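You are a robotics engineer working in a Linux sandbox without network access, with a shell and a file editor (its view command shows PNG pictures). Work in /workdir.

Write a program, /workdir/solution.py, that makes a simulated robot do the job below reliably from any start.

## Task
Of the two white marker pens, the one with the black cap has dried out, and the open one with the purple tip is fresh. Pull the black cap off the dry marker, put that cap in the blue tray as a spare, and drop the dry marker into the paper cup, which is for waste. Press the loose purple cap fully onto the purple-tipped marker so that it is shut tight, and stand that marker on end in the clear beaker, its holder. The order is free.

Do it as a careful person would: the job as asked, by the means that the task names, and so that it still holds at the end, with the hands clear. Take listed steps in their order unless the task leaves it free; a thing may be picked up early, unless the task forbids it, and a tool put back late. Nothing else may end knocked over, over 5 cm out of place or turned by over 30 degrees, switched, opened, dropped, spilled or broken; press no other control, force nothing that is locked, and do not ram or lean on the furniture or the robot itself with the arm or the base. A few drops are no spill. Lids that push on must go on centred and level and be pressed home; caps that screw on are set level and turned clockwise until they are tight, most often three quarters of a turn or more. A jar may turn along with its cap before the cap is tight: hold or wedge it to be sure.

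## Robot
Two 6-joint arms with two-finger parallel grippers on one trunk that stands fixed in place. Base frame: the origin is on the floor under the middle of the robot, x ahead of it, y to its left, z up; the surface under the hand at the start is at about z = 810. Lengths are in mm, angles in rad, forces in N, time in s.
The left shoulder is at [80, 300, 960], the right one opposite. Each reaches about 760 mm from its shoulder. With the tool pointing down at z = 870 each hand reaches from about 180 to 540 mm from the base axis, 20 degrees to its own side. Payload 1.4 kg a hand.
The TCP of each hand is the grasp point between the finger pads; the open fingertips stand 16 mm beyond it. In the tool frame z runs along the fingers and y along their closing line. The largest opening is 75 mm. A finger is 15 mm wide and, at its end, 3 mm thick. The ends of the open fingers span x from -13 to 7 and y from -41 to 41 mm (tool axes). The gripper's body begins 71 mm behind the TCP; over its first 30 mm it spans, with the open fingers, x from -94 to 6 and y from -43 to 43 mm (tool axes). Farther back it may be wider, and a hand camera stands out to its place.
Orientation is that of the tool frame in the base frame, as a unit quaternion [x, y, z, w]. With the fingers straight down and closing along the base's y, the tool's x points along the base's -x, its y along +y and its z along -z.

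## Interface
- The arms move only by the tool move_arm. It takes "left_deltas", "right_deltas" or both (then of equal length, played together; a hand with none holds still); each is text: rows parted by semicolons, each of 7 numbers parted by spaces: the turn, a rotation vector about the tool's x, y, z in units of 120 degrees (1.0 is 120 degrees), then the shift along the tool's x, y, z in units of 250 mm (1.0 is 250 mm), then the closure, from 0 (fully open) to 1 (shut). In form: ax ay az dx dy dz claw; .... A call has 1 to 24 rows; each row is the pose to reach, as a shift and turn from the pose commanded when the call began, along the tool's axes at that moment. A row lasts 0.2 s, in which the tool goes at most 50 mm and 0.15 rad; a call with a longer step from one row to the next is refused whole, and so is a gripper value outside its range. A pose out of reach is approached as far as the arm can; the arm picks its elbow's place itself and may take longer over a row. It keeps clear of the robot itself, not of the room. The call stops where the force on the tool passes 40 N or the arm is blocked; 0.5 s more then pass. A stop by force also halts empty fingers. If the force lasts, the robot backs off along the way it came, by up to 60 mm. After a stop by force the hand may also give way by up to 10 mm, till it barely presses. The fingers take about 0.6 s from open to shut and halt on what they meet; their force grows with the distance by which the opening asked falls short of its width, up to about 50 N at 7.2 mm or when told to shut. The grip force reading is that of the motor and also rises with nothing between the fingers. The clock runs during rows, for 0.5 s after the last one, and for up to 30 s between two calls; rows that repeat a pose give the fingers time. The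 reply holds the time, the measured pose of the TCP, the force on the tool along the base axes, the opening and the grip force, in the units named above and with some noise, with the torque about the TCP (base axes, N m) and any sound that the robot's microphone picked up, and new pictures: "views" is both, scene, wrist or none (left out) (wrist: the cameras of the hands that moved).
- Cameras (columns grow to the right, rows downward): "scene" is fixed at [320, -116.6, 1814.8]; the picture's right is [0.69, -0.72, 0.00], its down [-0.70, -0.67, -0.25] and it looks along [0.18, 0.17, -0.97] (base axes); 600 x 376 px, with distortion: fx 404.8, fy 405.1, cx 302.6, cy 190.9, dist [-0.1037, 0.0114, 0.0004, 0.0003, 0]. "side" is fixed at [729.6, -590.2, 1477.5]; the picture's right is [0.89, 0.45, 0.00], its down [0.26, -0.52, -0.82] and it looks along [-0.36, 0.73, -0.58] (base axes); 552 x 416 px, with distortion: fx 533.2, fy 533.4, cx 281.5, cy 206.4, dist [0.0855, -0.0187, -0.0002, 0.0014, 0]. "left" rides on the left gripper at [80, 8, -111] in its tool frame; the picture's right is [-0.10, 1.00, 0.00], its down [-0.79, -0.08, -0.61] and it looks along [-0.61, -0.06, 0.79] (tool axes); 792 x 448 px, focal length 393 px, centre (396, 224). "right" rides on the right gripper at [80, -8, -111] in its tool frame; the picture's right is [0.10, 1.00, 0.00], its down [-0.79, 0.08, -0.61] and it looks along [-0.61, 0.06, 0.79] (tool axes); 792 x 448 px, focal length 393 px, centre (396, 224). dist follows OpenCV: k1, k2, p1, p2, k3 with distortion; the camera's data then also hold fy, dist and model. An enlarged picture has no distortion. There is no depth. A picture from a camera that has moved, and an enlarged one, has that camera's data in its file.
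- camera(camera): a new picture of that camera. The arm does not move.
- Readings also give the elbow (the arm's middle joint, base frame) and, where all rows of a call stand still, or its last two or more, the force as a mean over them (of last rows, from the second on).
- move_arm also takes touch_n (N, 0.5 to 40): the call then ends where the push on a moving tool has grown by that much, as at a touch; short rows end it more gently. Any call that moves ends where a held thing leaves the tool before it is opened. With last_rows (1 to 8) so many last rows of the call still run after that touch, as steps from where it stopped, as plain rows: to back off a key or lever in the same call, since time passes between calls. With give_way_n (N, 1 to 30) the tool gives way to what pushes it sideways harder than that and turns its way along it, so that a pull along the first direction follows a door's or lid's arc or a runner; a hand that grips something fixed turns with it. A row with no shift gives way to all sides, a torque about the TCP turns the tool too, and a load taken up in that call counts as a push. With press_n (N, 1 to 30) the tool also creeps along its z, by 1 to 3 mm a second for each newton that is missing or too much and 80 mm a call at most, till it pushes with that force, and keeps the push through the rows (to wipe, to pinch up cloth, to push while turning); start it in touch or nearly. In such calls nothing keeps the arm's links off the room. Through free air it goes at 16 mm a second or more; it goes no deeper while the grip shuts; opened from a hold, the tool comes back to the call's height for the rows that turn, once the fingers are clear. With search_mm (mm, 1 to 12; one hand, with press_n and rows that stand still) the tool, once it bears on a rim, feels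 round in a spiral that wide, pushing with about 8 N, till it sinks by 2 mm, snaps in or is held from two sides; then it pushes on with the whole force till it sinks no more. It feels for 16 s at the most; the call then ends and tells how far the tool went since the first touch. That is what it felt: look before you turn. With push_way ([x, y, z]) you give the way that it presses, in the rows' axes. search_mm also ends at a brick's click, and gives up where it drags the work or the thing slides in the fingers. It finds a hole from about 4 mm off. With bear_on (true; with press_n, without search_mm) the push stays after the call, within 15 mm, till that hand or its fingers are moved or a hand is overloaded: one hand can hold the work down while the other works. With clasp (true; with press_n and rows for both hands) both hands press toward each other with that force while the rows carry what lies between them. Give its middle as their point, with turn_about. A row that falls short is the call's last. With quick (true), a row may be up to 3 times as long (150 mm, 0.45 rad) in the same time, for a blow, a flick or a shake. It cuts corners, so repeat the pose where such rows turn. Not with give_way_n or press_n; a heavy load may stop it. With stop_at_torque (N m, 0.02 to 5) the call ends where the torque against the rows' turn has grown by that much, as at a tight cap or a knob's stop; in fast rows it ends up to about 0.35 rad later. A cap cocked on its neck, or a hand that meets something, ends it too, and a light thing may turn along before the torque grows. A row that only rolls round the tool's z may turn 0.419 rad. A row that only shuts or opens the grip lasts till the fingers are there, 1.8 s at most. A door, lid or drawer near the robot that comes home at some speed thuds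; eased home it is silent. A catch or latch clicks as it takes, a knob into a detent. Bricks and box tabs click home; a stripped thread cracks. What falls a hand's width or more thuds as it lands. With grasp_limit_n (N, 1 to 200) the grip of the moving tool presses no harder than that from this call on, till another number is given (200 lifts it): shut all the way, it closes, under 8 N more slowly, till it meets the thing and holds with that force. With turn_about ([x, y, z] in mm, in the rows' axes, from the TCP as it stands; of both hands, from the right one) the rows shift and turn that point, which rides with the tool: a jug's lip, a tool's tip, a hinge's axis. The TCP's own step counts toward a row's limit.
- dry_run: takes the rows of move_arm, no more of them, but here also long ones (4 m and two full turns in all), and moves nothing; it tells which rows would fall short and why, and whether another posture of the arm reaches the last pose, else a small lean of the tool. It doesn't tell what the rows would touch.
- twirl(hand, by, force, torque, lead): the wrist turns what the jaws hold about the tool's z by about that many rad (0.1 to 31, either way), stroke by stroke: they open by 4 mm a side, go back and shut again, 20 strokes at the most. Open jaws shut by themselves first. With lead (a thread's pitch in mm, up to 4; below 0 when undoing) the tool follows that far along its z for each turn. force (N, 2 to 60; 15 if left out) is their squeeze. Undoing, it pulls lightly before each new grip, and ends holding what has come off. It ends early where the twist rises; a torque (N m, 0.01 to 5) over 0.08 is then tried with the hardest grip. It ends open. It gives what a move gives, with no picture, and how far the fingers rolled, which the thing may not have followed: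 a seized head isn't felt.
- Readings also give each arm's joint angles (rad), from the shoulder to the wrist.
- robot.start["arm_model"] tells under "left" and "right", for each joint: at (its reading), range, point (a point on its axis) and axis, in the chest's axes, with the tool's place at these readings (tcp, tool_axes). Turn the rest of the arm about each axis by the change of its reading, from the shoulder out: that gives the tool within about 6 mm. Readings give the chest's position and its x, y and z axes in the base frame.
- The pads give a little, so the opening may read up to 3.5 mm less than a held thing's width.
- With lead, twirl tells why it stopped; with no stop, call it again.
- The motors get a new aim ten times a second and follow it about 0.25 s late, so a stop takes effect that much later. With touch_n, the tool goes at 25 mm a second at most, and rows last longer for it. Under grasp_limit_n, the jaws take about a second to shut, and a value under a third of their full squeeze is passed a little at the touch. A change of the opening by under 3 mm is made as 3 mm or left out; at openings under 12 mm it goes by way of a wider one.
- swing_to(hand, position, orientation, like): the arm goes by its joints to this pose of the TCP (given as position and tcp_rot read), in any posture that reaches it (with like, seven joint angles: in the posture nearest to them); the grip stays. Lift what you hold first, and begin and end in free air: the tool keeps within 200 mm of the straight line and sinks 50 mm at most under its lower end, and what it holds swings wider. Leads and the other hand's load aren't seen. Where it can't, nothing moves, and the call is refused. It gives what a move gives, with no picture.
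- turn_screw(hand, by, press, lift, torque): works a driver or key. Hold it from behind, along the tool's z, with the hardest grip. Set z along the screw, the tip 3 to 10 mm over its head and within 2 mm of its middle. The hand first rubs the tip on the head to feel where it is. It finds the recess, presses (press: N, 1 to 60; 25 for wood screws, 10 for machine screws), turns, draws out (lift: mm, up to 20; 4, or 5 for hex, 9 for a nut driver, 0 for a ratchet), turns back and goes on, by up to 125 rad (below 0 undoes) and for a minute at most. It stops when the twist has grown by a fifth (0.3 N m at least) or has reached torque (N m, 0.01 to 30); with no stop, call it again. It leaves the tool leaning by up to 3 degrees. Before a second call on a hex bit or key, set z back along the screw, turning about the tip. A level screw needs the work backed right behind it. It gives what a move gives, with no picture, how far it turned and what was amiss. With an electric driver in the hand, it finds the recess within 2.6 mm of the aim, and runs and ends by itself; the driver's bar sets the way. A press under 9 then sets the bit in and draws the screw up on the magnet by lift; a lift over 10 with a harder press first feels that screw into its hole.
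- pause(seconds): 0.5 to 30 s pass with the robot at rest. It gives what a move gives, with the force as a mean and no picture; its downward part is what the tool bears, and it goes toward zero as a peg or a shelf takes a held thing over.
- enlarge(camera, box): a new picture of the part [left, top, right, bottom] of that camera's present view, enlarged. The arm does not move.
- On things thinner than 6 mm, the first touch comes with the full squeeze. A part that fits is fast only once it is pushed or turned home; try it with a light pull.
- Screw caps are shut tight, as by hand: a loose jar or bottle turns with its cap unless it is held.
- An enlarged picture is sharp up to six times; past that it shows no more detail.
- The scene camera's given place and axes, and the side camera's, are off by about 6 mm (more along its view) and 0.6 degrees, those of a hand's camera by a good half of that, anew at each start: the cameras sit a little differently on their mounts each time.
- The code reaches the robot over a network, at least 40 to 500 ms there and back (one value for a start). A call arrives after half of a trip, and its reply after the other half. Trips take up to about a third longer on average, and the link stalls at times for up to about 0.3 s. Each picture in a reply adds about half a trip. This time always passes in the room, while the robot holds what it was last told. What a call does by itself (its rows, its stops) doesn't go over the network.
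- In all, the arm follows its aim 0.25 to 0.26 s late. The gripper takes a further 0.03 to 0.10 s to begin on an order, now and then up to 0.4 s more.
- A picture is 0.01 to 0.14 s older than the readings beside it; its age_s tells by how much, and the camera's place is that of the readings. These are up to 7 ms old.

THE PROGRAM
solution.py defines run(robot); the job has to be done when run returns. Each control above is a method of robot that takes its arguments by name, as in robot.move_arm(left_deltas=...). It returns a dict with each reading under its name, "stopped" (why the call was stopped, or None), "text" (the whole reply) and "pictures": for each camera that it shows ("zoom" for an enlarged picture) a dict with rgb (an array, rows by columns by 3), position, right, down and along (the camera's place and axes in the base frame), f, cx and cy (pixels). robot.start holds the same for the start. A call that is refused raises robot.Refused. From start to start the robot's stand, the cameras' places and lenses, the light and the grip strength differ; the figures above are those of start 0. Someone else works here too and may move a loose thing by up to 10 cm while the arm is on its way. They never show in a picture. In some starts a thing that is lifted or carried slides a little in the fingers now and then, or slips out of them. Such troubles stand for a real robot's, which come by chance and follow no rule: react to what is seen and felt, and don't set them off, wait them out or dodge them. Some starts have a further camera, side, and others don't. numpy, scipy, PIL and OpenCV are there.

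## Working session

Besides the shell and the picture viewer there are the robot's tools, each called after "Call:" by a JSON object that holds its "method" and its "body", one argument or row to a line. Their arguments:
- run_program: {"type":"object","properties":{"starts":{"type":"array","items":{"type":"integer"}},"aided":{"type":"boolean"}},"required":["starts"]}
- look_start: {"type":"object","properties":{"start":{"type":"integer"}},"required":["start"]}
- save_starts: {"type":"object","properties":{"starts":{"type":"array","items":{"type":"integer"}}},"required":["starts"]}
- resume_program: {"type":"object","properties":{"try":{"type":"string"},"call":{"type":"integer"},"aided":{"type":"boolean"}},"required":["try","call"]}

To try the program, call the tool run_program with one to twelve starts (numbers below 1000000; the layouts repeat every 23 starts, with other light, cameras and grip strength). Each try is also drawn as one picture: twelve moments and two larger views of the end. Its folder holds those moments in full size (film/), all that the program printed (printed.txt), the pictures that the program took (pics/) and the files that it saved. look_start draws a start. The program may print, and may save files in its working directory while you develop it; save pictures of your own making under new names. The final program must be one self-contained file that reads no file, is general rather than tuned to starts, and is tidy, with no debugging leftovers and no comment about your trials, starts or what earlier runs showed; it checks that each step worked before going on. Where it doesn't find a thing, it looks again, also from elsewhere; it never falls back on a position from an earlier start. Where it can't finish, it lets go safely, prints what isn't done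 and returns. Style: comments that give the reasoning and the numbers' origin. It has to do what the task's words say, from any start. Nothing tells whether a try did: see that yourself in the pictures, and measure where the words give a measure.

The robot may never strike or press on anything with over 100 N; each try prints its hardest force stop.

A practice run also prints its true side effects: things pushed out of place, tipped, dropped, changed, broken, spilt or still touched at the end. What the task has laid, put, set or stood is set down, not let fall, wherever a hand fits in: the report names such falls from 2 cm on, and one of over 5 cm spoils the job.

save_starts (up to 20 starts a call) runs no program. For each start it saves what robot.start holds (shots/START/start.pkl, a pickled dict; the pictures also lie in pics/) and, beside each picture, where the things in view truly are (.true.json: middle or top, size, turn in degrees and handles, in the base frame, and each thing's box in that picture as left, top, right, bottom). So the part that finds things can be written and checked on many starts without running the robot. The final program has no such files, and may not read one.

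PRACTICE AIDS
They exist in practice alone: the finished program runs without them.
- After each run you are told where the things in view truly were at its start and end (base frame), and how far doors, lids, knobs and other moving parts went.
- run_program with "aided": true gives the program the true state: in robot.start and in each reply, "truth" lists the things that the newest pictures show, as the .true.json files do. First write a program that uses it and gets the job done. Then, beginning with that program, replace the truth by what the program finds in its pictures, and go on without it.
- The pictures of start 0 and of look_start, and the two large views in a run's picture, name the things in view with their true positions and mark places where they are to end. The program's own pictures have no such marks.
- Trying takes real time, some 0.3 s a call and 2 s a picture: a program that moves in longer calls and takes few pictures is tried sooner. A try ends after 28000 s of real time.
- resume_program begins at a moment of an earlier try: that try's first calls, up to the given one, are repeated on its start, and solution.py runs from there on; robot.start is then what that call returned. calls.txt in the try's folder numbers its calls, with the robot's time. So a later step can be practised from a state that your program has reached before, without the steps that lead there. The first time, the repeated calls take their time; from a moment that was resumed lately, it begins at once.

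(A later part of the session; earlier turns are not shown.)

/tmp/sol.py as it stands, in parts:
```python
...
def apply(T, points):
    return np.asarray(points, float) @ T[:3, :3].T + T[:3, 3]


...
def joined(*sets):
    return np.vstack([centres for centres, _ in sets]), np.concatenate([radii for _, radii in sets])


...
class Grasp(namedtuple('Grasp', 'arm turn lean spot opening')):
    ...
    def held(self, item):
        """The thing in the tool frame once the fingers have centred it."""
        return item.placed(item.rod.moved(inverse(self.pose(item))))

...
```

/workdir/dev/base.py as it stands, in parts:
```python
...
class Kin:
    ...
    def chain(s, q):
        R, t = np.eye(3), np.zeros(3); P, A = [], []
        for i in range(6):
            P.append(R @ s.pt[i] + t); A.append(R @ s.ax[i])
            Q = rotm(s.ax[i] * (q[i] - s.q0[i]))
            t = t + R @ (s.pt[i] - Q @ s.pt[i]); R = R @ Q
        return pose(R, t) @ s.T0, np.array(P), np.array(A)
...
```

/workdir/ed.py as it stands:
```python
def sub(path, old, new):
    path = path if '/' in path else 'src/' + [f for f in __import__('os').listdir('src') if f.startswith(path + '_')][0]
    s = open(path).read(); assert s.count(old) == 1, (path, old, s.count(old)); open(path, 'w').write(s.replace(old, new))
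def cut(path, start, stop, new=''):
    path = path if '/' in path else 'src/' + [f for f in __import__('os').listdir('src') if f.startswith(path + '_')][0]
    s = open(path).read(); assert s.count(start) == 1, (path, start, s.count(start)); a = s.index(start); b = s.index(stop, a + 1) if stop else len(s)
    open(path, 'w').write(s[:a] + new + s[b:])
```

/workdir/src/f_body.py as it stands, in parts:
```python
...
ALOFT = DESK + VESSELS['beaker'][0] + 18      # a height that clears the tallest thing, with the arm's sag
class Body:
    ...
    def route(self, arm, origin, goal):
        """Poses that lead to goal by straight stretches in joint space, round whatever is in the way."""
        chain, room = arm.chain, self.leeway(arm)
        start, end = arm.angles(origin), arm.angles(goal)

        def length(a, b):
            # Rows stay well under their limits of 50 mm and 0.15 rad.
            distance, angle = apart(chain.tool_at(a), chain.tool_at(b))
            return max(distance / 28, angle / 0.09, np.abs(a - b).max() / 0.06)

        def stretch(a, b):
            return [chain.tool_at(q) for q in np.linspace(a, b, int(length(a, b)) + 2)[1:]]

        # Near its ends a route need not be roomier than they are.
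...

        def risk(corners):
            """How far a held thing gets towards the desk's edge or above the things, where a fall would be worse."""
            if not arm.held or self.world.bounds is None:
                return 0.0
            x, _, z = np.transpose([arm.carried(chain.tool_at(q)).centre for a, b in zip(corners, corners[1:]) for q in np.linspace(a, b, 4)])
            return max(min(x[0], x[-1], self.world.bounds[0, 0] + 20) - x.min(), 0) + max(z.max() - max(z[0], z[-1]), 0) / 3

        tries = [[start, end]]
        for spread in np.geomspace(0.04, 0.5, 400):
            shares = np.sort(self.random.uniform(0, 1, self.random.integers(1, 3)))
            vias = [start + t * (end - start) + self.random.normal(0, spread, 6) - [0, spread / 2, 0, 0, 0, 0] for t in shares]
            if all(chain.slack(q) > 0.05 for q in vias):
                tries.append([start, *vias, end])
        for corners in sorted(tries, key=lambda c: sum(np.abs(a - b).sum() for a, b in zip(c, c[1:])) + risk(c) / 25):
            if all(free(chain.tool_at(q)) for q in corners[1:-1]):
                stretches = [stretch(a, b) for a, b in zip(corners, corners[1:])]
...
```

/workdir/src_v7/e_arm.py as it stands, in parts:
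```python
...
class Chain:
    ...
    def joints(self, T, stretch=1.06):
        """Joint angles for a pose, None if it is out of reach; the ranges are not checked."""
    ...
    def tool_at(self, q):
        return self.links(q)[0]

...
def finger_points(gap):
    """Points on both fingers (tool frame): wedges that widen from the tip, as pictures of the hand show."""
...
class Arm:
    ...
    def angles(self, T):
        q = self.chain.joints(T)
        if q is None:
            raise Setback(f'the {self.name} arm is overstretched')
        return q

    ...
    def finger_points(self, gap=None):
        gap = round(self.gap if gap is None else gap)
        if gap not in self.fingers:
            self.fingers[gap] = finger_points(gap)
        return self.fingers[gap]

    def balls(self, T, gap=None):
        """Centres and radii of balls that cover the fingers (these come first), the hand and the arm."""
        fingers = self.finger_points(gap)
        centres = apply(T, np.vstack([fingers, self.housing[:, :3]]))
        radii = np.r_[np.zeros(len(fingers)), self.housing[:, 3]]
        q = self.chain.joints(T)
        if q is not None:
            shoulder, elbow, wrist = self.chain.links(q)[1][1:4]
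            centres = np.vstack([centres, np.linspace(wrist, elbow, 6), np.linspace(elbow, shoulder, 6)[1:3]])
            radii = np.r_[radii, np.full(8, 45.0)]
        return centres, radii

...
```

Call:
{"method": "run_program", "body": {
  "starts": [100,127,128,129,130,131,132,133]
}}

```text
start 100: the program ran to its end; ended at 554 s after 256 calls; force stops 0; side effects: none; picture: runs/041_start100/film.png
truly, at the start (base frame, mm): marker middle [420.0, 161.0, 819.0], turned 0.0 degrees; paper cup middle [570.0, 110.0, 866.0], turned 0.0 degrees; marker middle [450.0, -89.0, 819.0], turned 0.0 degrees; beaker middle [510.0, -170.0, 875.0], turned 0.0 degrees; experiment module middle [540.0, -390.0, 860.0], turned 0.0 degrees; first desk right drawer middle [492.0, -230.0, 691.0], slid to 0.0 (shut 0.0, open 320.0); marker cap middle [420.0, 108.0, 819.0], turned 0.0 degrees; parts tray middle [500.0, 430.0, 845.0], turned 90.0 degrees; marker cap middle [410.0, 70.0, 831.0], turned 0.0 degrees; first desk left drawer middle [492.0, 370.0, 691.0], slid to 0.0 (shut 0.0, open 320.0); first power console direct voltage knob middle [701.0, -280.0, 930.0], turned to 0.0 degrees (shut 0.0, open 240.0); first power console direct current switch middle [705.0, -180.0, 910.0], turned to -7.0 degrees (shut -7.0, open 7.0); first power console voltage knob middle [701.0, 330.0, 925.0], turned to -0.0 degrees (shut 0.0, open 228.0)
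truly, at the end (base frame, mm): marker middle [580.0, 126.0, 873.0], turned -24.0 degrees; paper cup middle [569.0, 109.0, 866.0], turned 0.0 degrees; marker middle [514.0, -171.0, 873.0], turned -32.0 degrees; beaker middle [510.0, -170.0, 875.0], turned 0.0 degrees; parts tray middle [500.0, 430.0, 845.0], turned 90.0 degrees; marker cap middle [507.0, 436.0, 823.0], turned 180.0 degrees; experiment module middle [540.0, -390.0, 860.0], turned 0.0 degrees; first desk left drawer middle [492.0, 370.0, 691.0], slid to 0.0 (shut 0.0, open 320.0)
truly, parts that move: first desk right drawer slides from 0 (shut) to 320 (open) mm: 0 at the start, 0 to 0 on the way, 0 at the end; first desk left drawer slides from 0 (shut) to 320 (open) mm: 0 at the start, 0 to 0 on the way, 0 at the end; first power console direct voltage knob turns from 0 (shut) to 240 (open) degrees: 0 at the start, 0 to 0 on the way, 0 at the end; first power console direct current switch turns from -7 (shut) to 7 (open) degrees: -7 at the start, -7 to -7 on the way, -7 at the end; first power console voltage knob turns from 0 (shut) to 228 (open) degrees: -0 at the start, -0 to -0 on the way, -0 at the end; first voltmeter input switch turns from -7 (shut) to 7 (open) degrees: -7 at the start, -7 to -7 on the way, -7 at the end; first power console start button slides from 0 (shut) to 3 (open) mm: -0 at the start, -0 to -0 on the way, -0 at the end; first reverse contactor plunger slides from 0 (shut) to 5 (open) mm: -0 at the start, -0 to -0 on the way, -0 at the end
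[256] The purple marker is in the beaker.
[256] The black cap is in the tray.
[256] The black marker is in the cup.

start 127: the program ran to its end; ended at 548 s after 266 calls; force stops 0; side effects: none; picture: runs/041_start127/film.png
truly, at the start (base frame, mm): marker middle [470.0, 161.0, 819.0], turned 0.0 degrees; paper cup middle [620.0, 110.0, 866.0], turned 0.0 degrees; marker middle [500.0, -89.0, 819.0], turned 0.0 degrees; beaker middle [560.0, -170.0, 875.0], turned 0.0 degrees; parts tray middle [550.0, 430.0, 845.0], turned 90.0 degrees; marker cap middle [470.0, 108.0, 819.0], turned 0.0 degrees; experiment module middle [590.0, -390.0, 860.0], turned 0.0 degrees; marker cap middle [460.0, 70.0, 831.0], turned 0.0 degrees; first desk left drawer middle [542.0, 370.0, 691.0], slid to 0.0 (shut 0.0, open 320.0); first desk right drawer middle [542.0, -230.0, 691.0], slid to 0.0 (shut 0.0, open 320.0); first power console voltage knob middle [751.0, 330.0, 925.0], turned to -0.0 degrees (shut 0.0, open 228.0); first power console direct voltage knob middle [751.0, -280.0, 930.0], turned to 0.0 degrees (shut 0.0, open 240.0); first power console direct current switch middle [755.0, -180.0, 910.0], turned to -7.0 degrees (shut -7.0, open 7.0); first power console start button middle [755.0, 522.0, 890.0], slid to -0.0 (shut 0.0, open 3.0)
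truly, at the end (base frame, mm): marker middle [608.0, 104.0, 871.0], turned -28.0 degrees; paper cup middle [620.0, 111.0, 866.0], turned 0.0 degrees; marker middle [556.0, -165.0, 873.0], turned -91.0 degrees; beaker middle [560.0, -170.0, 875.0], turned 0.0 degrees; parts tray middle [550.0, 430.0, 845.0], turned 90.0 degrees; marker cap middle [554.0, 434.0, 823.0], turned 90.0 degrees
truly, parts that move: first desk left drawer slides from 0 (shut) to 320 (open) mm: 0 at the start, 0 to 0 on the way, 0 at the end; first desk right drawer slides from 0 (shut) to 320 (open) mm: 0 at the start, 0 to 0 on the way, 0 at the end; first power console voltage knob turns from 0 (shut) to 228 (open) degrees: -0 at the start, -0 to -0 on the way, -0 at the end; first power console direct voltage knob turns from 0 (shut) to 240 (open) degrees: 0 at the start, 0 to 0 on the way, 0 at the end; first power console direct current switch turns from -7 (shut) to 7 (open) degrees: -7 at the start, -7 to -7 on the way, -7 at the end; first power console start button slides from 0 (shut) to 3 (open) mm: -0 at the start, -0 to -0 on the way, -0 at the end; first reverse contactor plunger slides from 0 (shut) to 5 (open) mm: -0 at the start, -0 to -0 on the way, -0 at the end; first contactor module stop button slides from 0 (shut) to 3 (open) mm: -0 at the start, -0 to -0 on the way, -0 at the end
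[266] The purple marker is in the beaker.
[266] The black cap is in the tray.
[266] The black marker is in the cup.

start 128: the program ran to its end; ended at 502 s after 265 calls; force stops 0; side effects: none; picture: runs/041_start128/film.png
truly, at the start (base frame, mm): marker middle [420.0, 111.0, 819.0], turned 0.0 degrees; paper cup middle [570.0, 60.0, 866.0], turned 0.0 degrees; marker middle [450.0, -139.0, 819.0], turned 0.0 degrees; beaker middle [510.0, -220.0, 875.0], turned 0.0 degrees; parts tray middle [500.0, 380.0, 845.0], turned 90.0 degrees; first desk right drawer middle [492.0, -280.0, 691.0], slid to 0.0 (shut 0.0, open 320.0); first desk left drawer middle [492.0, 320.0, 691.0], slid to 0.0 (shut 0.0, open 320.0); experiment module middle [540.0, -440.0, 860.0], turned 0.0 degrees; marker cap middle [420.0, 58.0, 819.0], turned 0.0 degrees; marker cap middle [410.0, 20.0, 831.0], turned 0.0 degrees; first power console direct voltage knob middle [701.0, -330.0, 930.0], turned to 0.0 degrees (shut 0.0, open 240.0); first power console voltage knob middle [701.0, 280.0, 925.0], turned to -0.0 degrees (shut 0.0, open 228.0); first power console direct current switch middle [705.0, -230.0, 910.0], turned to -7.0 degrees (shut -7.0, open 7.0); first power console start button middle [705.0, 472.0, 890.0], slid to -0.0 (shut 0.0, open 3.0)
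truly, at the end (base frame, mm): marker middle [586.0, 69.0, 872.0], turned -13.0 degrees; paper cup middle [569.0, 60.0, 866.0], turned 0.0 degrees; marker middle [509.0, -218.0, 873.0], turned -54.0 degrees; beaker middle [510.0, -220.0, 875.0], turned 0.0 degrees; parts tray middle [500.0, 380.0, 845.0], turned 90.0 degrees; marker cap middle [500.0, 377.0, 823.0], turned 180.0 degrees; experiment module middle [540.0, -440.0, 860.0], turned 0.0 degrees; fuse holder middle [409.0, -397.0, 680.0], turned -90.0 degrees; marker cap middle [509.0, -218.0, 926.0], turned -24.0 degrees
truly, parts that move: first desk right drawer slides from 0 (shut) to 320 (open) mm: 0 at the start, 0 to 0 on the way, 0 at the end; first desk left drawer slides from 0 (shut) to 320 (open) mm: 0 at the start, 0 to 0 on the way, 0 at the end; first power console direct voltage knob turns from 0 (shut) to 240 (open) degrees: 0 at the start, 0 to 0 on the way, 0 at the end; first power console voltage knob turns from 0 (shut) to 228 (open) degrees: -0 at the start, -0 to -0 on the way, -0 at the end; first power console direct current switch turns from -7 (shut) to 7 (open) degrees: -7 at the start, -7 to -7 on the way, -7 at the end; first power console start button slides from 0 (shut) to 3 (open) mm: -0 at the start, -0 to -0 on the way, -0 at the end; first reverse contactor plunger slides from 0 (shut) to 5 (open) mm: -0 at the start, -0 to -0 on the way, -0 at the end; first contactor module reverse button slides from 0 (shut) to 3 (open) mm: -0 at the start, -0 to -0 on the way, -0 at the end
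[265] The purple marker is in the beaker.
[265] The black cap is in the tray.
[265] The black marker is in the cup.

start 129: the program ran to its end; ended at 464 s after 258 calls; force stops 0; side effects: none; picture: runs/041_start129/film.png
truly, at the start (base frame, mm): marker middle [370.0, 211.0, 819.0], turned 0.0 degrees; paper cup middle [520.0, 160.0, 866.0], turned 0.0 degrees; marker middle [400.0, -39.0, 819.0], turned 0.0 degrees; beaker middle [460.0, -120.0, 875.0], turned 0.0 degrees; marker cap middle [370.0, 158.0, 819.0], turned 0.0 degrees; marker cap middle [360.0, 120.0, 831.0], turned 0.0 degrees; experiment module middle [490.0, -340.0, 860.0], turned 0.0 degrees; parts tray middle [450.0, 480.0, 845.0], turned 90.0 degrees; first desk left drawer middle [442.0, 420.0, 691.0], slid to 0.0 (shut 0.0, open 320.0); first desk right drawer middle [442.0, -180.0, 691.0], slid to 0.0 (shut 0.0, open 320.0); first power console voltage knob middle [651.0, 380.0, 925.0], turned to -0.0 degrees (shut 0.0, open 228.0); first power console direct voltage knob middle [651.0, -230.0, 930.0], turned to 0.0 degrees (shut 0.0, open 240.0); first power console start button middle [655.0, 572.0, 890.0], slid to -0.0 (shut 0.0, open 3.0); first power console direct current switch middle [655.0, -130.0, 910.0], turned to -7.0 degrees (shut -7.0, open 7.0); first power console stop button middle [655.0, 630.0, 890.0], slid to -0.0 (shut 0.0, open 3.0)
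truly, at the end (base frame, mm): marker middle [531.0, 171.0, 872.0], turned -26.0 degrees; paper cup middle [519.0, 159.0, 866.0], turned 0.0 degrees; marker middle [459.0, -116.0, 873.0], turned -30.0 degrees; beaker middle [460.0, -120.0, 875.0], turned 0.0 degrees; parts tray middle [450.0, 480.0, 845.0], turned 90.0 degrees; marker cap middle [456.0, 471.0, 823.0], turned -179.0 degrees; experiment module middle [490.0, -340.0, 860.0], turned 0.0 degrees; first desk left drawer middle [442.0, 420.0, 691.0], slid to 0.0 (shut 0.0, open 320.0)
truly, parts that move: first desk left drawer slides from 0 (shut) to 320 (open) mm: 0 at the start, 0 to 0 on the way, 0 at the end; first desk right drawer slides from 0 (shut) to 320 (open) mm: 0 at the start, 0 to 0 on the way, 0 at the end; first power console voltage knob turns from 0 (shut) to 228 (open) degrees: -0 at the start, -0 to -0 on the way, -0 at the end; first power console direct voltage knob turns from 0 (shut) to 240 (open) degrees: 0 at the start, 0 to 0 on the way, 0 at the end; first power console start button slides from 0 (shut) to 3 (open) mm: -0 at the start, -0 to -0 on the way, -0 at the end; first power console direct current switch turns from -7 (shut) to 7 (open) degrees: -7 at the start, -7 to -7 on the way, -7 at the end; first power console stop button slides from 0 (shut) to 3 (open) mm: -0 at the start, -0 to -0 on the way, -0 at the end; first milliammeter input switch turns from -7 (shut) to 7 (open) degrees: -7 at the start, -7 to -7 on the way, -7 at the end
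[258] The purple marker is in the beaker.
[258] The black cap is in the tray.
[258] The black marker is in the cup.

start 130: the program ran to its end; ended at 547 s after 271 calls; force stops 0; side effects: none; picture: runs/041_start130/film.png
truly, at the start (base frame, mm): marker middle [420.0, 161.0, 819.0], turned 0.0 degrees; paper cup middle [570.0, 110.0, 866.0], turned 0.0 degrees; marker middle [450.0, -89.0, 819.0], turned 0.0 degrees; beaker middle [510.0, -170.0, 875.0], turned 0.0 degrees; experiment module middle [540.0, -390.0, 860.0], turned 0.0 degrees; first desk right drawer middle [492.0, -230.0, 691.0], slid to 0.0 (shut 0.0, open 320.0); marker cap middle [420.0, 108.0, 819.0], turned 0.0 degrees; parts tray middle [500.0, 430.0, 845.0], turned 90.0 degrees; marker cap middle [410.0, 70.0, 831.0], turned 0.0 degrees; first desk left drawer middle [492.0, 370.0, 691.0], slid to 0.0 (shut 0.0, open 320.0); first power console direct voltage knob middle [701.0, -280.0, 930.0], turned to 0.0 degrees (shut 0.0, open 240.0); first power console direct current switch middle [705.0, -180.0, 910.0], turned to -7.0 degrees (shut -7.0, open 7.0); first power console voltage knob middle [701.0, 330.0, 925.0], turned to -0.0 degrees (shut 0.0, open 228.0)
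truly, at the end (base frame, mm): marker middle [582.0, 123.0, 872.0], turned -31.0 degrees; paper cup middle [569.0, 110.0, 866.0], turned 0.0 degrees; marker middle [512.0, -165.0, 873.0], turned -9.0 degrees; beaker middle [510.0, -170.0, 875.0], turned 0.0 degrees; marker cap middle [490.0, 427.0, 823.0], turned -1.0 degrees; parts tray middle [500.0, 430.0, 845.0], turned 90.0 degrees; experiment module middle [540.0, -390.0, 860.0], turned 0.0 degrees; first desk left drawer middle [492.0, 370.0, 691.0], slid to 0.0 (shut 0.0, open 320.0)
truly, parts that move: first desk right drawer slides from 0 (shut) to 320 (open) mm: 0 at the start, 0 to 0 on the way, 0 at the end; first desk left drawer slides from 0 (shut) to 320 (open) mm: 0 at the start, 0 to 0 on the way, 0 at the end; first power console direct voltage knob turns from 0 (shut) to 240 (open) degrees: 0 at the start, 0 to 0 on the way, 0 at the end; first power console direct current switch turns from -7 (shut) to 7 (open) degrees: -7 at the start, -7 to -7 on the way, -7 at the end; first power console voltage knob turns from 0 (shut) to 228 (open) degrees: -0 at the start, -0 to -0 on the way, -0 at the end; first reverse contactor plunger slides from 0 (shut) to 5 (open) mm: -0 at the start, -0 to -0 on the way, -0 at the end; first contactor module stop button slides from 0 (shut) to 3 (open) mm: -0 at the start, -0 to -0 on the way, -0 at the end; first power console start button slides from 0 (shut) to 3 (open) mm: -0 at the start, -0 to -0 on the way, -0 at the end
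[271] The purple marker is in the beaker.
[271] The black cap is in the tray.
[271] The black marker is in the cup.

start 131: the program ran to its end; ended at 494 s after 271 calls; force stops 0; side effects: none; picture: runs/041_start131/film.png
truly, at the start (base frame, mm): marker middle [370.0, 161.0, 819.0], turned 0.0 degrees; paper cup middle [520.0, 110.0, 866.0], turned 0.0 degrees; marker middle [400.0, -89.0, 819.0], turned 0.0 degrees; beaker middle [460.0, -170.0, 875.0], turned 0.0 degrees; parts tray middle [450.0, 430.0, 845.0], turned 90.0 degrees; marker cap middle [370.0, 108.0, 819.0], turned 0.0 degrees; experiment module middle [490.0, -390.0, 860.0], turned 0.0 degrees; first desk left drawer middle [442.0, 370.0, 691.0], slid to 0.0 (shut 0.0, open 320.0); marker cap middle [360.0, 70.0, 831.0], turned 0.0 degrees; first desk right drawer middle [442.0, -230.0, 691.0], slid to 0.0 (shut 0.0, open 320.0); first power console voltage knob middle [651.0, 330.0, 925.0], turned to -0.0 degrees (shut 0.0, open 228.0); first power console start button middle [655.0, 522.0, 890.0], slid to -0.0 (shut 0.0, open 3.0); first power console direct voltage knob middle [651.0, -280.0, 930.0], turned to 0.0 degrees (shut 0.0, open 240.0); first power console direct current switch middle [655.0, -180.0, 910.0], turned to -7.0 degrees (shut -7.0, open 7.0); first power console stop button middle [655.0, 580.0, 890.0], slid to -0.0 (shut 0.0, open 3.0); first power console emergency stop button middle [630.0, 645.0, 890.0], slid to 0.0 (shut 0.0, open 8.0)
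truly, at the end (base frame, mm): marker middle [522.0, 124.0, 872.0], turned -17.0 degrees; paper cup middle [519.0, 109.0, 866.0], turned 0.0 degrees; marker middle [457.0, -170.0, 873.0], turned -39.0 degrees; beaker middle [460.0, -170.0, 875.0], turned 0.0 degrees; parts tray middle [450.0, 430.0, 845.0], turned 90.0 degrees; marker cap middle [447.0, 427.0, 823.0], turned 0.0 degrees; experiment module middle [490.0, -390.0, 860.0], turned 0.0 degrees; first desk left drawer middle [442.0, 370.0, 691.0], slid to 0.0 (shut 0.0, open 320.0); marker cap middle [457.0, -170.0, 926.0], turned -41.0 degrees
truly, parts that move: first desk left drawer slides from 0 (shut) to 320 (open) mm: 0 at the start, 0 to 0 on the way, 0 at the end; first desk right drawer slides from 0 (shut) to 320 (open) mm: 0 at the start, 0 to 0 on the way, 0 at the end; first power console voltage knob turns from 0 (shut) to 228 (open) degrees: -0 at the start, -0 to -0 on the way, -0 at the end; first power console start button slides from 0 (shut) to 3 (open) mm: -0 at the start, -0 to -0 on the way, -0 at the end; first power console direct voltage knob turns from 0 (shut) to 240 (open) degrees: 0 at the start, 0 to 0 on the way, 0 at the end; first power console direct current switch turns from -7 (shut) to 7 (open) degrees: -7 at the start, -7 to -7 on the way, -7 at the end; first power console stop button slides from 0 (shut) to 3 (open) mm: -0 at the start, -0 to -0 on the way, -0 at the end; first power console emergency stop button slides from 0 (shut) to 8 (open) mm: 0 at the start, 0 to 0 on the way, 0 at the end
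[271] The purple marker is in the beaker.
[271] The black cap is in the tray.
[271] The black marker is in the cup.

start 132: the program ran to its end; ended at 450 s after 260 calls; force stops 0; side effects: none; picture: runs/041_start132/film.png
truly, at the start (base frame, mm): marker middle [370.0, 161.0, 819.0], turned 0.0 degrees; paper cup middle [520.0, 110.0, 866.0], turned 0.0 degrees; marker middle [400.0, -89.0, 819.0], turned 0.0 degrees; beaker middle [460.0, -170.0, 875.0], turned 0.0 degrees; parts tray middle [450.0, 430.0, 845.0], turned 90.0 degrees; experiment module middle [490.0, -390.0, 860.0], turned 0.0 degrees; marker cap middle [370.0, 108.0, 819.0], turned 0.0 degrees; first desk left drawer middle [442.0, 370.0, 691.0], slid to 0.0 (shut 0.0, open 320.0); marker cap middle [360.0, 70.0, 831.0], turned 0.0 degrees; first desk right drawer middle [442.0, -230.0, 691.0], slid to 0.0 (shut 0.0, open 320.0); first power console voltage knob middle [651.0, 330.0, 925.0], turned to -0.0 degrees (shut 0.0, open 228.0); first power console start button middle [655.0, 522.0, 890.0], slid to -0.0 (shut 0.0, open 3.0); first power console direct voltage knob middle [651.0, -280.0, 930.0], turned to 0.0 degrees (shut 0.0, open 240.0); first power console direct current switch middle [655.0, -180.0, 910.0], turned to -7.0 degrees (shut -7.0, open 7.0); first power console stop button middle [655.0, 580.0, 890.0], slid to -0.0 (shut 0.0, open 3.0); first power console emergency stop button middle [630.0, 645.0, 890.0], slid to 0.0 (shut 0.0, open 8.0)
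truly, at the end (base frame, mm): marker middle [529.0, 123.0, 872.0], turned -32.0 degrees; paper cup middle [520.0, 109.0, 866.0], turned 0.0 degrees; marker middle [460.0, -168.0, 873.0], turned -49.0 degrees; beaker middle [460.0, -170.0, 875.0], turned 0.0 degrees; parts tray middle [450.0, 430.0, 845.0], turned 90.0 degrees; marker cap middle [454.0, 431.0, 823.0], turned -180.0 degrees; experiment module middle [490.0, -390.0, 860.0], turned 0.0 degrees; first desk left drawer middle [442.0, 370.0, 691.0], slid to 0.0 (shut 0.0, open 320.0); marker cap middle [459.0, -168.0, 926.0], turned -41.0 degrees
truly, parts that move: first desk left drawer slides from 0 (shut) to 320 (open) mm: 0 at the start, 0 to 0 on the way, 0 at the end; first desk right drawer slides from 0 (shut) to 320 (open) mm: 0 at the start, 0 to 0 on the way, 0 at the end; first power console voltage knob turns from 0 (shut) to 228 (open) degrees: -0 at the start, -0 to -0 on the way, -0 at the end; first power console start button slides from 0 (shut) to 3 (open) mm: -0 at the start, -0 to -0 on the way, -0 at the end; first power console direct voltage knob turns from 0 (shut) to 240 (open) degrees: 0 at the start, 0 to 0 on the way, 0 at the end; first power console direct current switch turns from -7 (shut) to 7 (open) degrees: -7 at the start, -7 to -7 on the way, -7 at the end; first power console stop button slides from 0 (shut) to 3 (open) mm: -0 at the start, -0 to -0 on the way, -0 at the end; first power console emergency stop button slides from 0 (shut) to 8 (open) mm: 0 at the start, 0 to 0 on the way, 0 at the end
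[260] The purple marker is in the beaker.
[260] The black cap is in the tray.
[260] The black marker is in the cup.

start 133: the program ran to its end; ended at 478 s after 275 calls; force stops 0; side effects: none; picture: runs/041_start133/film.png
truly, at the start (base frame, mm): marker middle [420.0, 161.0, 819.0], turned 0.0 degrees; paper cup middle [570.0, 110.0, 866.0], turned 0.0 degrees; marker middle [450.0, -89.0, 819.0], turned 0.0 degrees; beaker middle [510.0, -170.0, 875.0], turned 0.0 degrees; experiment module middle [540.0, -390.0, 860.0], turned 0.0 degrees; first desk right drawer middle [492.0, -230.0, 691.0], slid to 0.0 (shut 0.0, open 320.0); marker cap middle [420.0, 108.0, 819.0], turned 0.0 degrees; parts tray middle [500.0, 430.0, 845.0], turned 90.0 degrees; marker cap middle [410.0, 70.0, 831.0], turned 0.0 degrees; first desk left drawer middle [492.0, 370.0, 691.0], slid to 0.0 (shut 0.0, open 320.0); first power console direct voltage knob middle [701.0, -280.0, 930.0], turned to 0.0 degrees (shut 0.0, open 240.0); first power console direct current switch middle [705.0, -180.0, 910.0], turned to -7.0 degrees (shut -7.0, open 7.0); first power console voltage knob middle [701.0, 330.0, 925.0], turned to -0.0 degrees (shut 0.0, open 228.0)
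truly, at the end (base frame, mm): marker middle [579.0, 121.0, 871.0], turned -43.0 degrees; paper cup middle [569.0, 109.0, 866.0], turned 0.0 degrees; marker middle [516.0, -156.0, 873.0], turned -59.0 degrees; beaker middle [510.0, -170.0, 875.0], turned 0.0 degrees; marker cap middle [479.0, 425.0, 823.0], turned 90.0 degrees; parts tray middle [500.0, 430.0, 845.0], turned 90.0 degrees; experiment module middle [540.0, -390.0, 860.0], turned 0.0 degrees; first desk left drawer middle [492.0, 370.0, 691.0], slid to 0.0 (shut 0.0, open 320.0)
truly, parts that move: first desk right drawer slides from 0 (shut) to 320 (open) mm: 0 at the start, 0 to 0 on the way, 0 at the end; first desk left drawer slides from 0 (shut) to 320 (open) mm: 0 at the start, 0 to 0 on the way, 0 at the end; first power console direct voltage knob turns from 0 (shut) to 240 (open) degrees: 0 at the start, 0 to 0 on the way, 0 at the end; first power console direct current switch turns from -7 (shut) to 7 (open) degrees: -7 at the start, -7 to -7 on the way, -7 at the end; first power console voltage knob turns from 0 (shut) to 228 (open) degrees: -0 at the start, -0 to -0 on the way, -0 at the end; first voltmeter input switch turns from -7 (shut) to 7 (open) degrees: -7 at the start, -7 to -7 on the way, -7 at the end; first power console start button slides from 0 (shut) to 3 (open) mm: -0 at the start, -0 to -0 on the way, -0 at the end; first resistance box hundreds knob turns from 0 (shut) to 270 (open) degrees: 270 at the start, 270 to 270 on the way, 270 at the end
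[275] The purple marker is in the beaker.
[275] The black cap is in the tray.
[275] The black marker is in the cup.
```

```bash
cd /workdir && grep -E "route|pick |deliver |bring_tog|take_barrel|heard" runs/041_start127/trace.txt | sed 's/  */ /g' | cut -c1-150 | tail -62
```

```text
[23 105s] route n 26 from [ 400. 53. 1020.] to [ 507. 99. 1072.] xmin 400 zmax 1072 low 968
[26 116s] route n 37 from [ 507. 99. 1072.] to [185. 507. 975.] xmin 185 zmax 1072 low 958
[28 129s] route n 29 from [ 180. -508. 975.] to [ 432. -144. 993.] xmin 180 zmax 996 low 960
[31 148s] route n 27 from [ 431. -141. 997.] to [ 364. 3. 1049.] xmin 364 zmax 1050 low 959
[31 148s] route n 3 from [ 364. 3. 1049.] to [ 366. 8. 1018.] xmin 364 zmax 1049 low 924
[34 164s] route n 3 from [ 365. 6. 1015.] to [ 362. -1. 1054.] xmin 362 zmax 1054 low 944
[34 165s] route n 59 from [ 362. -1. 1054.] to [ 385. -193. 1050.] xmin 362 zmax 1054 low 879
[34 165s] route n 2 from [ 385. -193. 1050.] to [ 389. -194. 1039.] xmin 385 zmax 1050 low 947
[38 186s] route n 2 from [ 386. -195. 1040.] to [ 383. -194. 1052.] xmin 383 zmax 1052 low 959
[38 186s] route n 57 from [ 383. -194. 1052.] to [ 325. -146. 1067.] xmin 320 zmax 1067 low 934
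[42 207s] route n 62 from [ 324. -146. 1068.] to [ 369. 34. 1080.] xmin 324 zmax 1081 low 1009
[46 227s] route n 33 from [ 369. 34. 1080.] to [ 167. -516. 975.] xmin 167 zmax 1080 low 958
[56 253s] pick purple cap [461.2 71.2 810. ] [-0. -0. 1.] grasp(right turn 240 lean 30 s 22 o 42)
[56 253s] route n 31 from [ 167. -516. 975.] to [460. 67. 981.] xmin 167 zmax 993 low 960
[61 265s] route n 5 from [460. 67. 981.] to [457. 64. 895.] xmin 457 zmax 981 low 878
[80 295s] pick purple marker [ 501.1 -118.2 819. ] [ 0. -1. 0.] grasp(left turn 180 lean 38 s -68 o 42)
[80 296s] route n 5 from [463. 75. 891.] to [466. 77. 990.] xmin 463 zmax 990 low 895
[80 296s] route n 16 from [466. 77. 990.] to [ 445. -192. 985.] xmin 445 zmax 990 low 936
[80 296s] route n 3 from [ 445. -192. 985.] to [ 445. -192. 946.] xmin 445 zmax 985 low 925
[81 309s] route n 2 from [185. 510. 975.] to [185. 510. 979.] xmin 185 zmax 979 low 962
[81 309s] route n 31 from [185. 510. 979.] to [506. -44. 985.] xmin 185 zmax 997 low 962
[84 327s] route n 5 from [506. -44. 985.] to [501. -40. 878.] xmin 501 zmax 985 low 861
[106 379s] bring_together left right
[106 380s] route n 2 from [498. -93. 879.] to [500. -94. 890.] xmin 498 zmax 890 low 881
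[106 380s] route n 22 from [500. -94. 890.] to [442. 95. 995.] xmin 442 zmax 995 low 889
[106 380s] route n 3 from [442. 95. 995.] to [444. 95. 963.] xmin 442 zmax 995 low 938
[108 399s] route n 3 from [ 445. -192. 946.] to [ 445. -192. 985.] xmin 445 zmax 985 low 944
[108 399s] route n 37 from [ 445. -192. 985.] to [ 468. -6. 1013.] xmin 445 zmax 1013 low 940
[108 399s] route n 2 from [ 468. -6. 1013.] to [470. -5. 994.] xmin 468 zmax 1013 low 951
[134 483s] TEXT None ['heard: snap']
[149 536s] deliver right [12: T[ 532.7 -191.5 1084.8] z[ 0.6 0.08 -0.79] x[-0.78 0.26 -0.57] .. T[ 553.6 -166.9 947.1] z[ 0.46 -0.09 -0.88] x[-0.87 0.
[149 537s] route n 6 from [ 431. 122. 1008.] to [ 464. 73. 1114.] xmin 431 zmax 1114 low 1004
[150 543s] route n 2 from [460. 36. 983.] to [ 459. 36. 1002.] xmin 459 zmax 1002 low 964
[150 544s] route n 32 from [ 459. 36. 1002.] to [ 550. -181. 1029.] xmin 459 zmax 1029 low 964
[155 571s] route n 2 from [ 550. -181. 1029.] to [ 550. -181. 1029.] xmin 550 zmax 1029 low 965
[168 606s] route n 36 from [ 464. 73. 1114.] to [185. 511. 975.] xmin 185 zmax 1114 low 958
[170 614s] route n 26 from [ 541. -162. 986.] to [ 167. -516. 975.] xmin 167 zmax 1018 low 958
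[177 627s] pick black marker+ [471. 130.9 818.9] [-0. -1. -0.] grasp(left turn 180 lean 10 s 24 o 42)
[177 627s] route n 31 from [185. 511. 975.] to [478. 106. 982.] xmin 185 zmax 989 low 960
[181 637s] route n 5 from [478. 106. 982.] to [471. 110. 878.] xmin 471 zmax 982 low 861
[200 666s] take_barrel left -1
[200 668s] route n 6 from [470. 150. 879.] to [477. 147. 979.] xmin 470 zmax 979 low 889
[200 668s] route n 49 from [477. 147. 979.] to [531. -49. 980.] xmin 477 zmax 980 low 910
[203 698s] route n 38 from [ 167. -516. 975.] to [ 482. -133. 1010.] xmin 167 zmax 1010 low 932
[203 698s] route n 2 from [ 482. -133. 1010.] to [ 484. -133. 992.] xmin 482 zmax 1010 low 946
[219 755s] TEXT None ['heard: pop']
[220 756s] deliver left [2: T[556.3 437.5 930.1] z[ 0.37 -0. -0.93] x[-0.93 0. -0.37] .. T[556.3 437.5 835.1] z[ 0.37 -0. -0.93] x[-0.93 0. -0.37]]
[220 757s] route n 2 from [590. 78. 956.] to [590. 79. 978.] xmin 590 zmax 978 low 964
[220 757s] route n 35 from [590. 79. 978.] to [560. 438. 980.] xmin 560 zmax 980 low 961
[220 757s] route n 4 from [560. 438. 980.] to [559. 438. 921.] xmin 559 zmax 980 low 910
[233 810s] route n 3 from [557. 439. 930.] to [558. 439. 979.] xmin 557 zmax 979 low 937
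[233 810s] route n 22 from [558. 439. 979.] to [185. 511. 975.] xmin 185 zmax 1066 low 958
[237 823s] deliver right [11: T[ 595.9 94.1 1041.2] z[ 0.78 0.57 -0.26] x[-0.21 -0.15 -0.97] .. T[610. 104.4 933.9] z[ 0.75 0.55 -0.37] x[-0.3 -0.22 -
[237 824s] route n 19 from [185. 511. 975.] to [ 401. 262. 1147.] xmin 185 zmax 1147 low 968
[238 835s] route n 2 from [ 536. -122. 986.] to [ 535. -122. 996.] xmin 535 zmax 996 low 960
[238 835s] route n 30 from [ 535. -122. 996.] to [ 606. 101. 1017.] xmin 535 zmax 1017 low 944
[238 835s] route n 2 from [ 606. 101. 1017.] to [ 607. 102. 1004.] xmin 606 zmax 1017 low 947
[241 852s] route n 5 from [ 607. 102. 1004.] to [ 606. 50. 1005.] xmin 606 zmax 1005 low 947
[244 859s] route n 5 from [ 606. 50. 1005.] to [ 607. 102. 1004.] xmin 606 zmax 1005 low 947
[254 884s] route n 17 from [ 401. 262. 1147.] to [185. 511. 975.] xmin 185 zmax 1147 low 958
[255 889s] route n 4 from [586. 88. 971.] to [ 582. 85. 1035.] xmin 582 zmax 1035 low 932
[255 889s] route n 29 from [ 582. 85. 1035.] to [ 167. -516. 975.] xmin 167 zmax 1035 low 958
```

View /workdir/runs/041_start127/film.png

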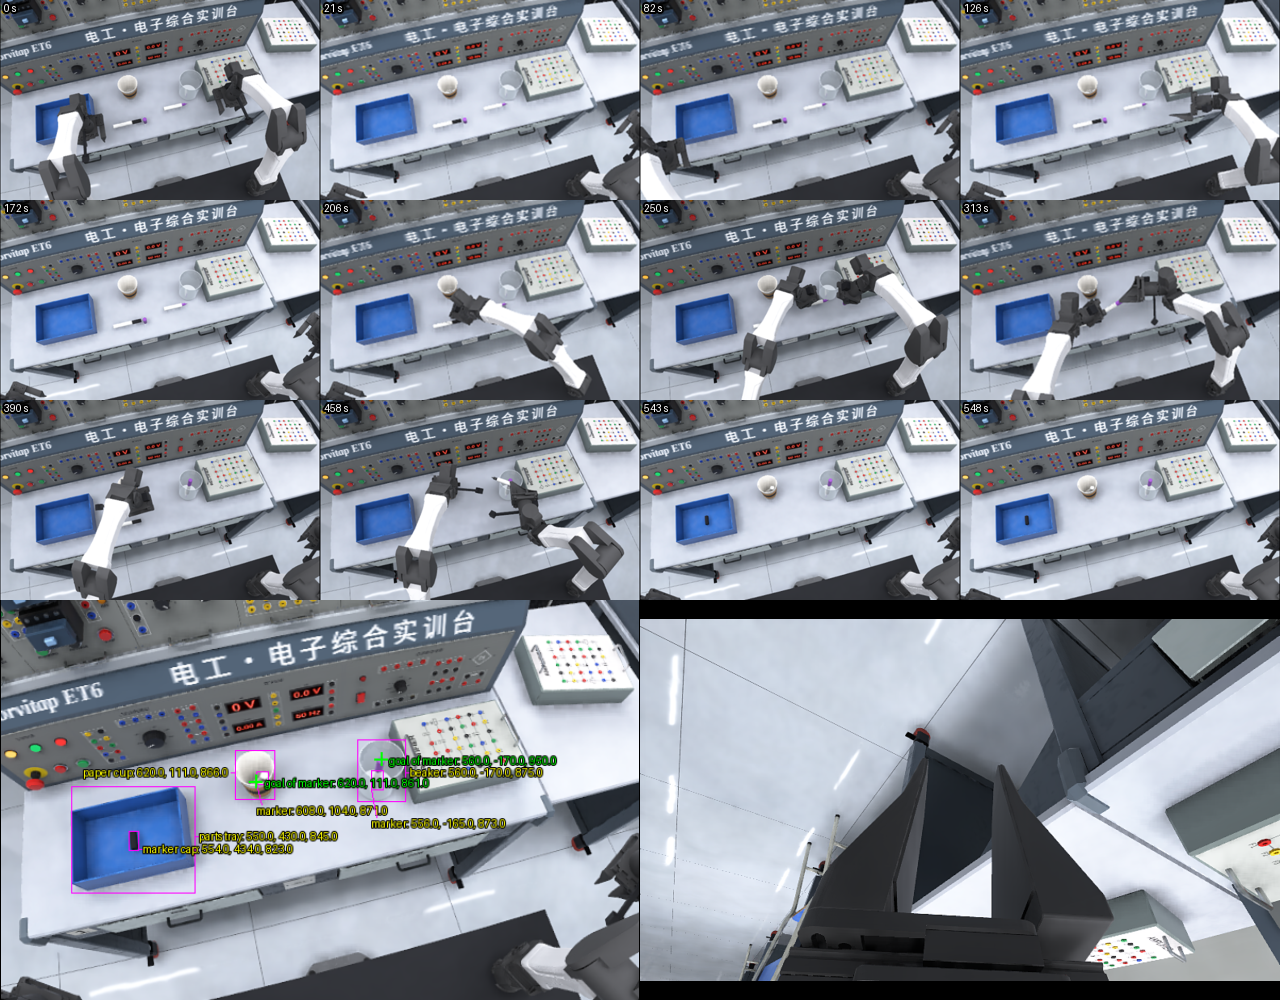

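```bash
cd /workdir && python - <<'E'
from ed import *
cut('f', '        def risk(corners):', '        tries = [[start, end]]', '''        def risk(corners):
            """How far the hand dips between the vessels, and a held thing gets to where a fall would be worse."""
            poses = [chain.tool_at(q) for a, b in zip(corners, corners[1:]) for q in np.linspace(a, b, 5)]
            lowest = [(apply(T, hand)[:, 2] - radii).min() for T in poses]
            dip = max(min(lowest[0], lowest[-1], ALOFT) - min(lowest) - 8, 0)
            if not arm.held or self.world.bounds is None:
                return dip
            x, _, z = np.transpose([apply(T, arm.held.centre) for T in poses])
            towards_edge = min(x[0], x[-1], self.world.bounds[0, 0] + 20) - x.min()
            return dip + max(towards_edge, 0) + (z.max() - max(z[0], z[-1])) / 3

''')
sub('f', '''        start, end = arm.angles(origin), arm.angles(goal)
''', '''        start, end = arm.angles(origin), arm.angles(goal)
        hand, radii = joined(arm.hand(arm.gap), *[arm.held.balls()] if arm.held else [])
''')
cut('e', '    def balls(self, T, gap=None):', '        q = self.chain.joints(T)\n        if q is not None:\n            shoulder', '''    def hand(self, gap=None):
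        """Centres (tool frame) and radii of balls that cover the fingers, which come first, and the hand."""
        fingers = self.finger_points(gap)
        return np.vstack([fingers, self.housing[:, :3]]), np.r_[np.zeros(len(fingers)), self.housing[:, 3]]

    def balls(self, T, gap=None):
        """The same with the hand at T, followed by balls that cover the arm."""
        centres, radii = self.hand(gap)
        centres = apply(T, centres)
''')
E
cat ed.py; sed -n '/def finger_points(self/,/def carried/p' src/e_arm.py; sed -n '/def route/,/def travel/p' src/f_body.py
```

```text
def sub(path, old, new):
    path = path if '/' in path else 'src/' + [f for f in __import__('os').listdir('src') if f.startswith(path + '_')][0]
    s = open(path).read(); assert s.count(old) == 1, (path, old, s.count(old)); open(path, 'w').write(s.replace(old, new))
def cut(path, start, stop, new=''):
    path = path if '/' in path else 'src/' + [f for f in __import__('os').listdir('src') if f.startswith(path + '_')][0]
    s = open(path).read(); assert s.count(start) == 1, (path, start, s.count(start)); a = s.index(start); b = s.index(stop, a + 1) if stop else len(s)
    open(path, 'w').write(s[:a] + new + s[b:])
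    def finger_points(self, gap=None):
        gap = round(self.gap if gap is None else gap)
        if gap not in self.fingers:
            self.fingers[gap] = finger_points(gap)
        return self.fingers[gap]

    def hand(self, gap=None):
        """Centres (tool frame) and radii of balls that cover the fingers, which come first, and the hand."""
        fingers = self.finger_points(gap)
        return np.vstack([fingers, self.housing[:, :3]]), np.r_[np.zeros(len(fingers)), self.housing[:, 3]]

    def balls(self, T, gap=None):
        """The same with the hand at T, followed by balls that cover the arm."""
        centres, radii = self.hand(gap)
        centres = apply(T, centres)
        q = self.chain.joints(T)
        if q is not None:
            shoulder, elbow, wrist = self.chain.links(q)[1][1:4]
            centres = np.vstack([centres, np.linspace(wrist, elbow, 6), np.linspace(elbow, shoulder, 6)[1:3]])
            radii = np.r_[radii, np.full(8, 45.0)]
        return centres, radii

    def carried(self, T=None):
    def route(self, arm, origin, goal):
        """Poses that lead to goal by straight stretches in joint space, round whatever is in the way."""
        chain, room = arm.chain, self.leeway(arm)
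        start, end = arm.angles(origin), arm.angles(goal)
        hand, radii = joined(arm.hand(arm.gap), *[arm.held.balls()] if arm.held else [])

        def length(a, b):
            # Rows stay well under their limits of 50 mm and 0.15 rad.
            distance, angle = apart(chain.tool_at(a), chain.tool_at(b))
            return max(distance / 28, angle / 0.09, np.abs(a - b).max() / 0.06)

        def stretch(a, b):
            return [chain.tool_at(q) for q in np.linspace(a, b, int(length(a, b)) + 2)[1:]]

        # Near its ends a route need not be roomier than they are.
        ends = [(T, room(T) - 2) for T in (origin, goal)]

        def free(T):
            return room(T) >= min(self.room, *(least + 0.15 * apart(T, near)[0] for near, least in ends))

        def risk(corners):
            """How far the hand dips between the vessels, and a held thing gets to where a fall would be worse."""
            poses = [chain.tool_at(q) for a, b in zip(corners, corners[1:]) for q in np.linspace(a, b, 5)]
            lowest = [(apply(T, hand)[:, 2] - radii).min() for T in poses]
            dip = max(min(lowest[0], lowest[-1], ALOFT) - min(lowest) - 8, 0)
            if not arm.held or self.world.bounds is None:
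                return dip
            x, _, z = np.transpose([apply(T, arm.held.centre) for T in poses])
            towards_edge = min(x[0], x[-1], self.world.bounds[0, 0] + 20) - x.min()
            return dip + max(towards_edge, 0) + (z.max() - max(z[0], z[-1])) / 3

        tries = [[start, end]]
        for spread in np.geomspace(0.04, 0.5, 400):
            shares = np.sort(self.random.uniform(0, 1, self.random.integers(1, 3)))
            vias = [start + t * (end - start) + self.random.normal(0, spread, 6) - [0, spread / 2, 0, 0, 0, 0] for t in shares]
            if all(chain.slack(q) > 0.05 for q in vias):
                tries.append([start, *vias, end])
        for corners in sorted(tries, key=lambda c: sum(np.abs(a - b).sum() for a, b in zip(c, c[1:])) + risk(c) / 25):
            if all(free(chain.tool_at(q)) for q in corners[1:-1]):
                stretches = [stretch(a, b) for a, b in zip(corners, corners[1:])]
                if all(free(T) for poses in stretches for T in poses):
                    return [T for poses in stretches for T in poses + poses[-1:]]
        raise Setback(f'no free way for the {arm.name} arm')

    def travel(self, arm, goal, tolerance=3.0):
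```

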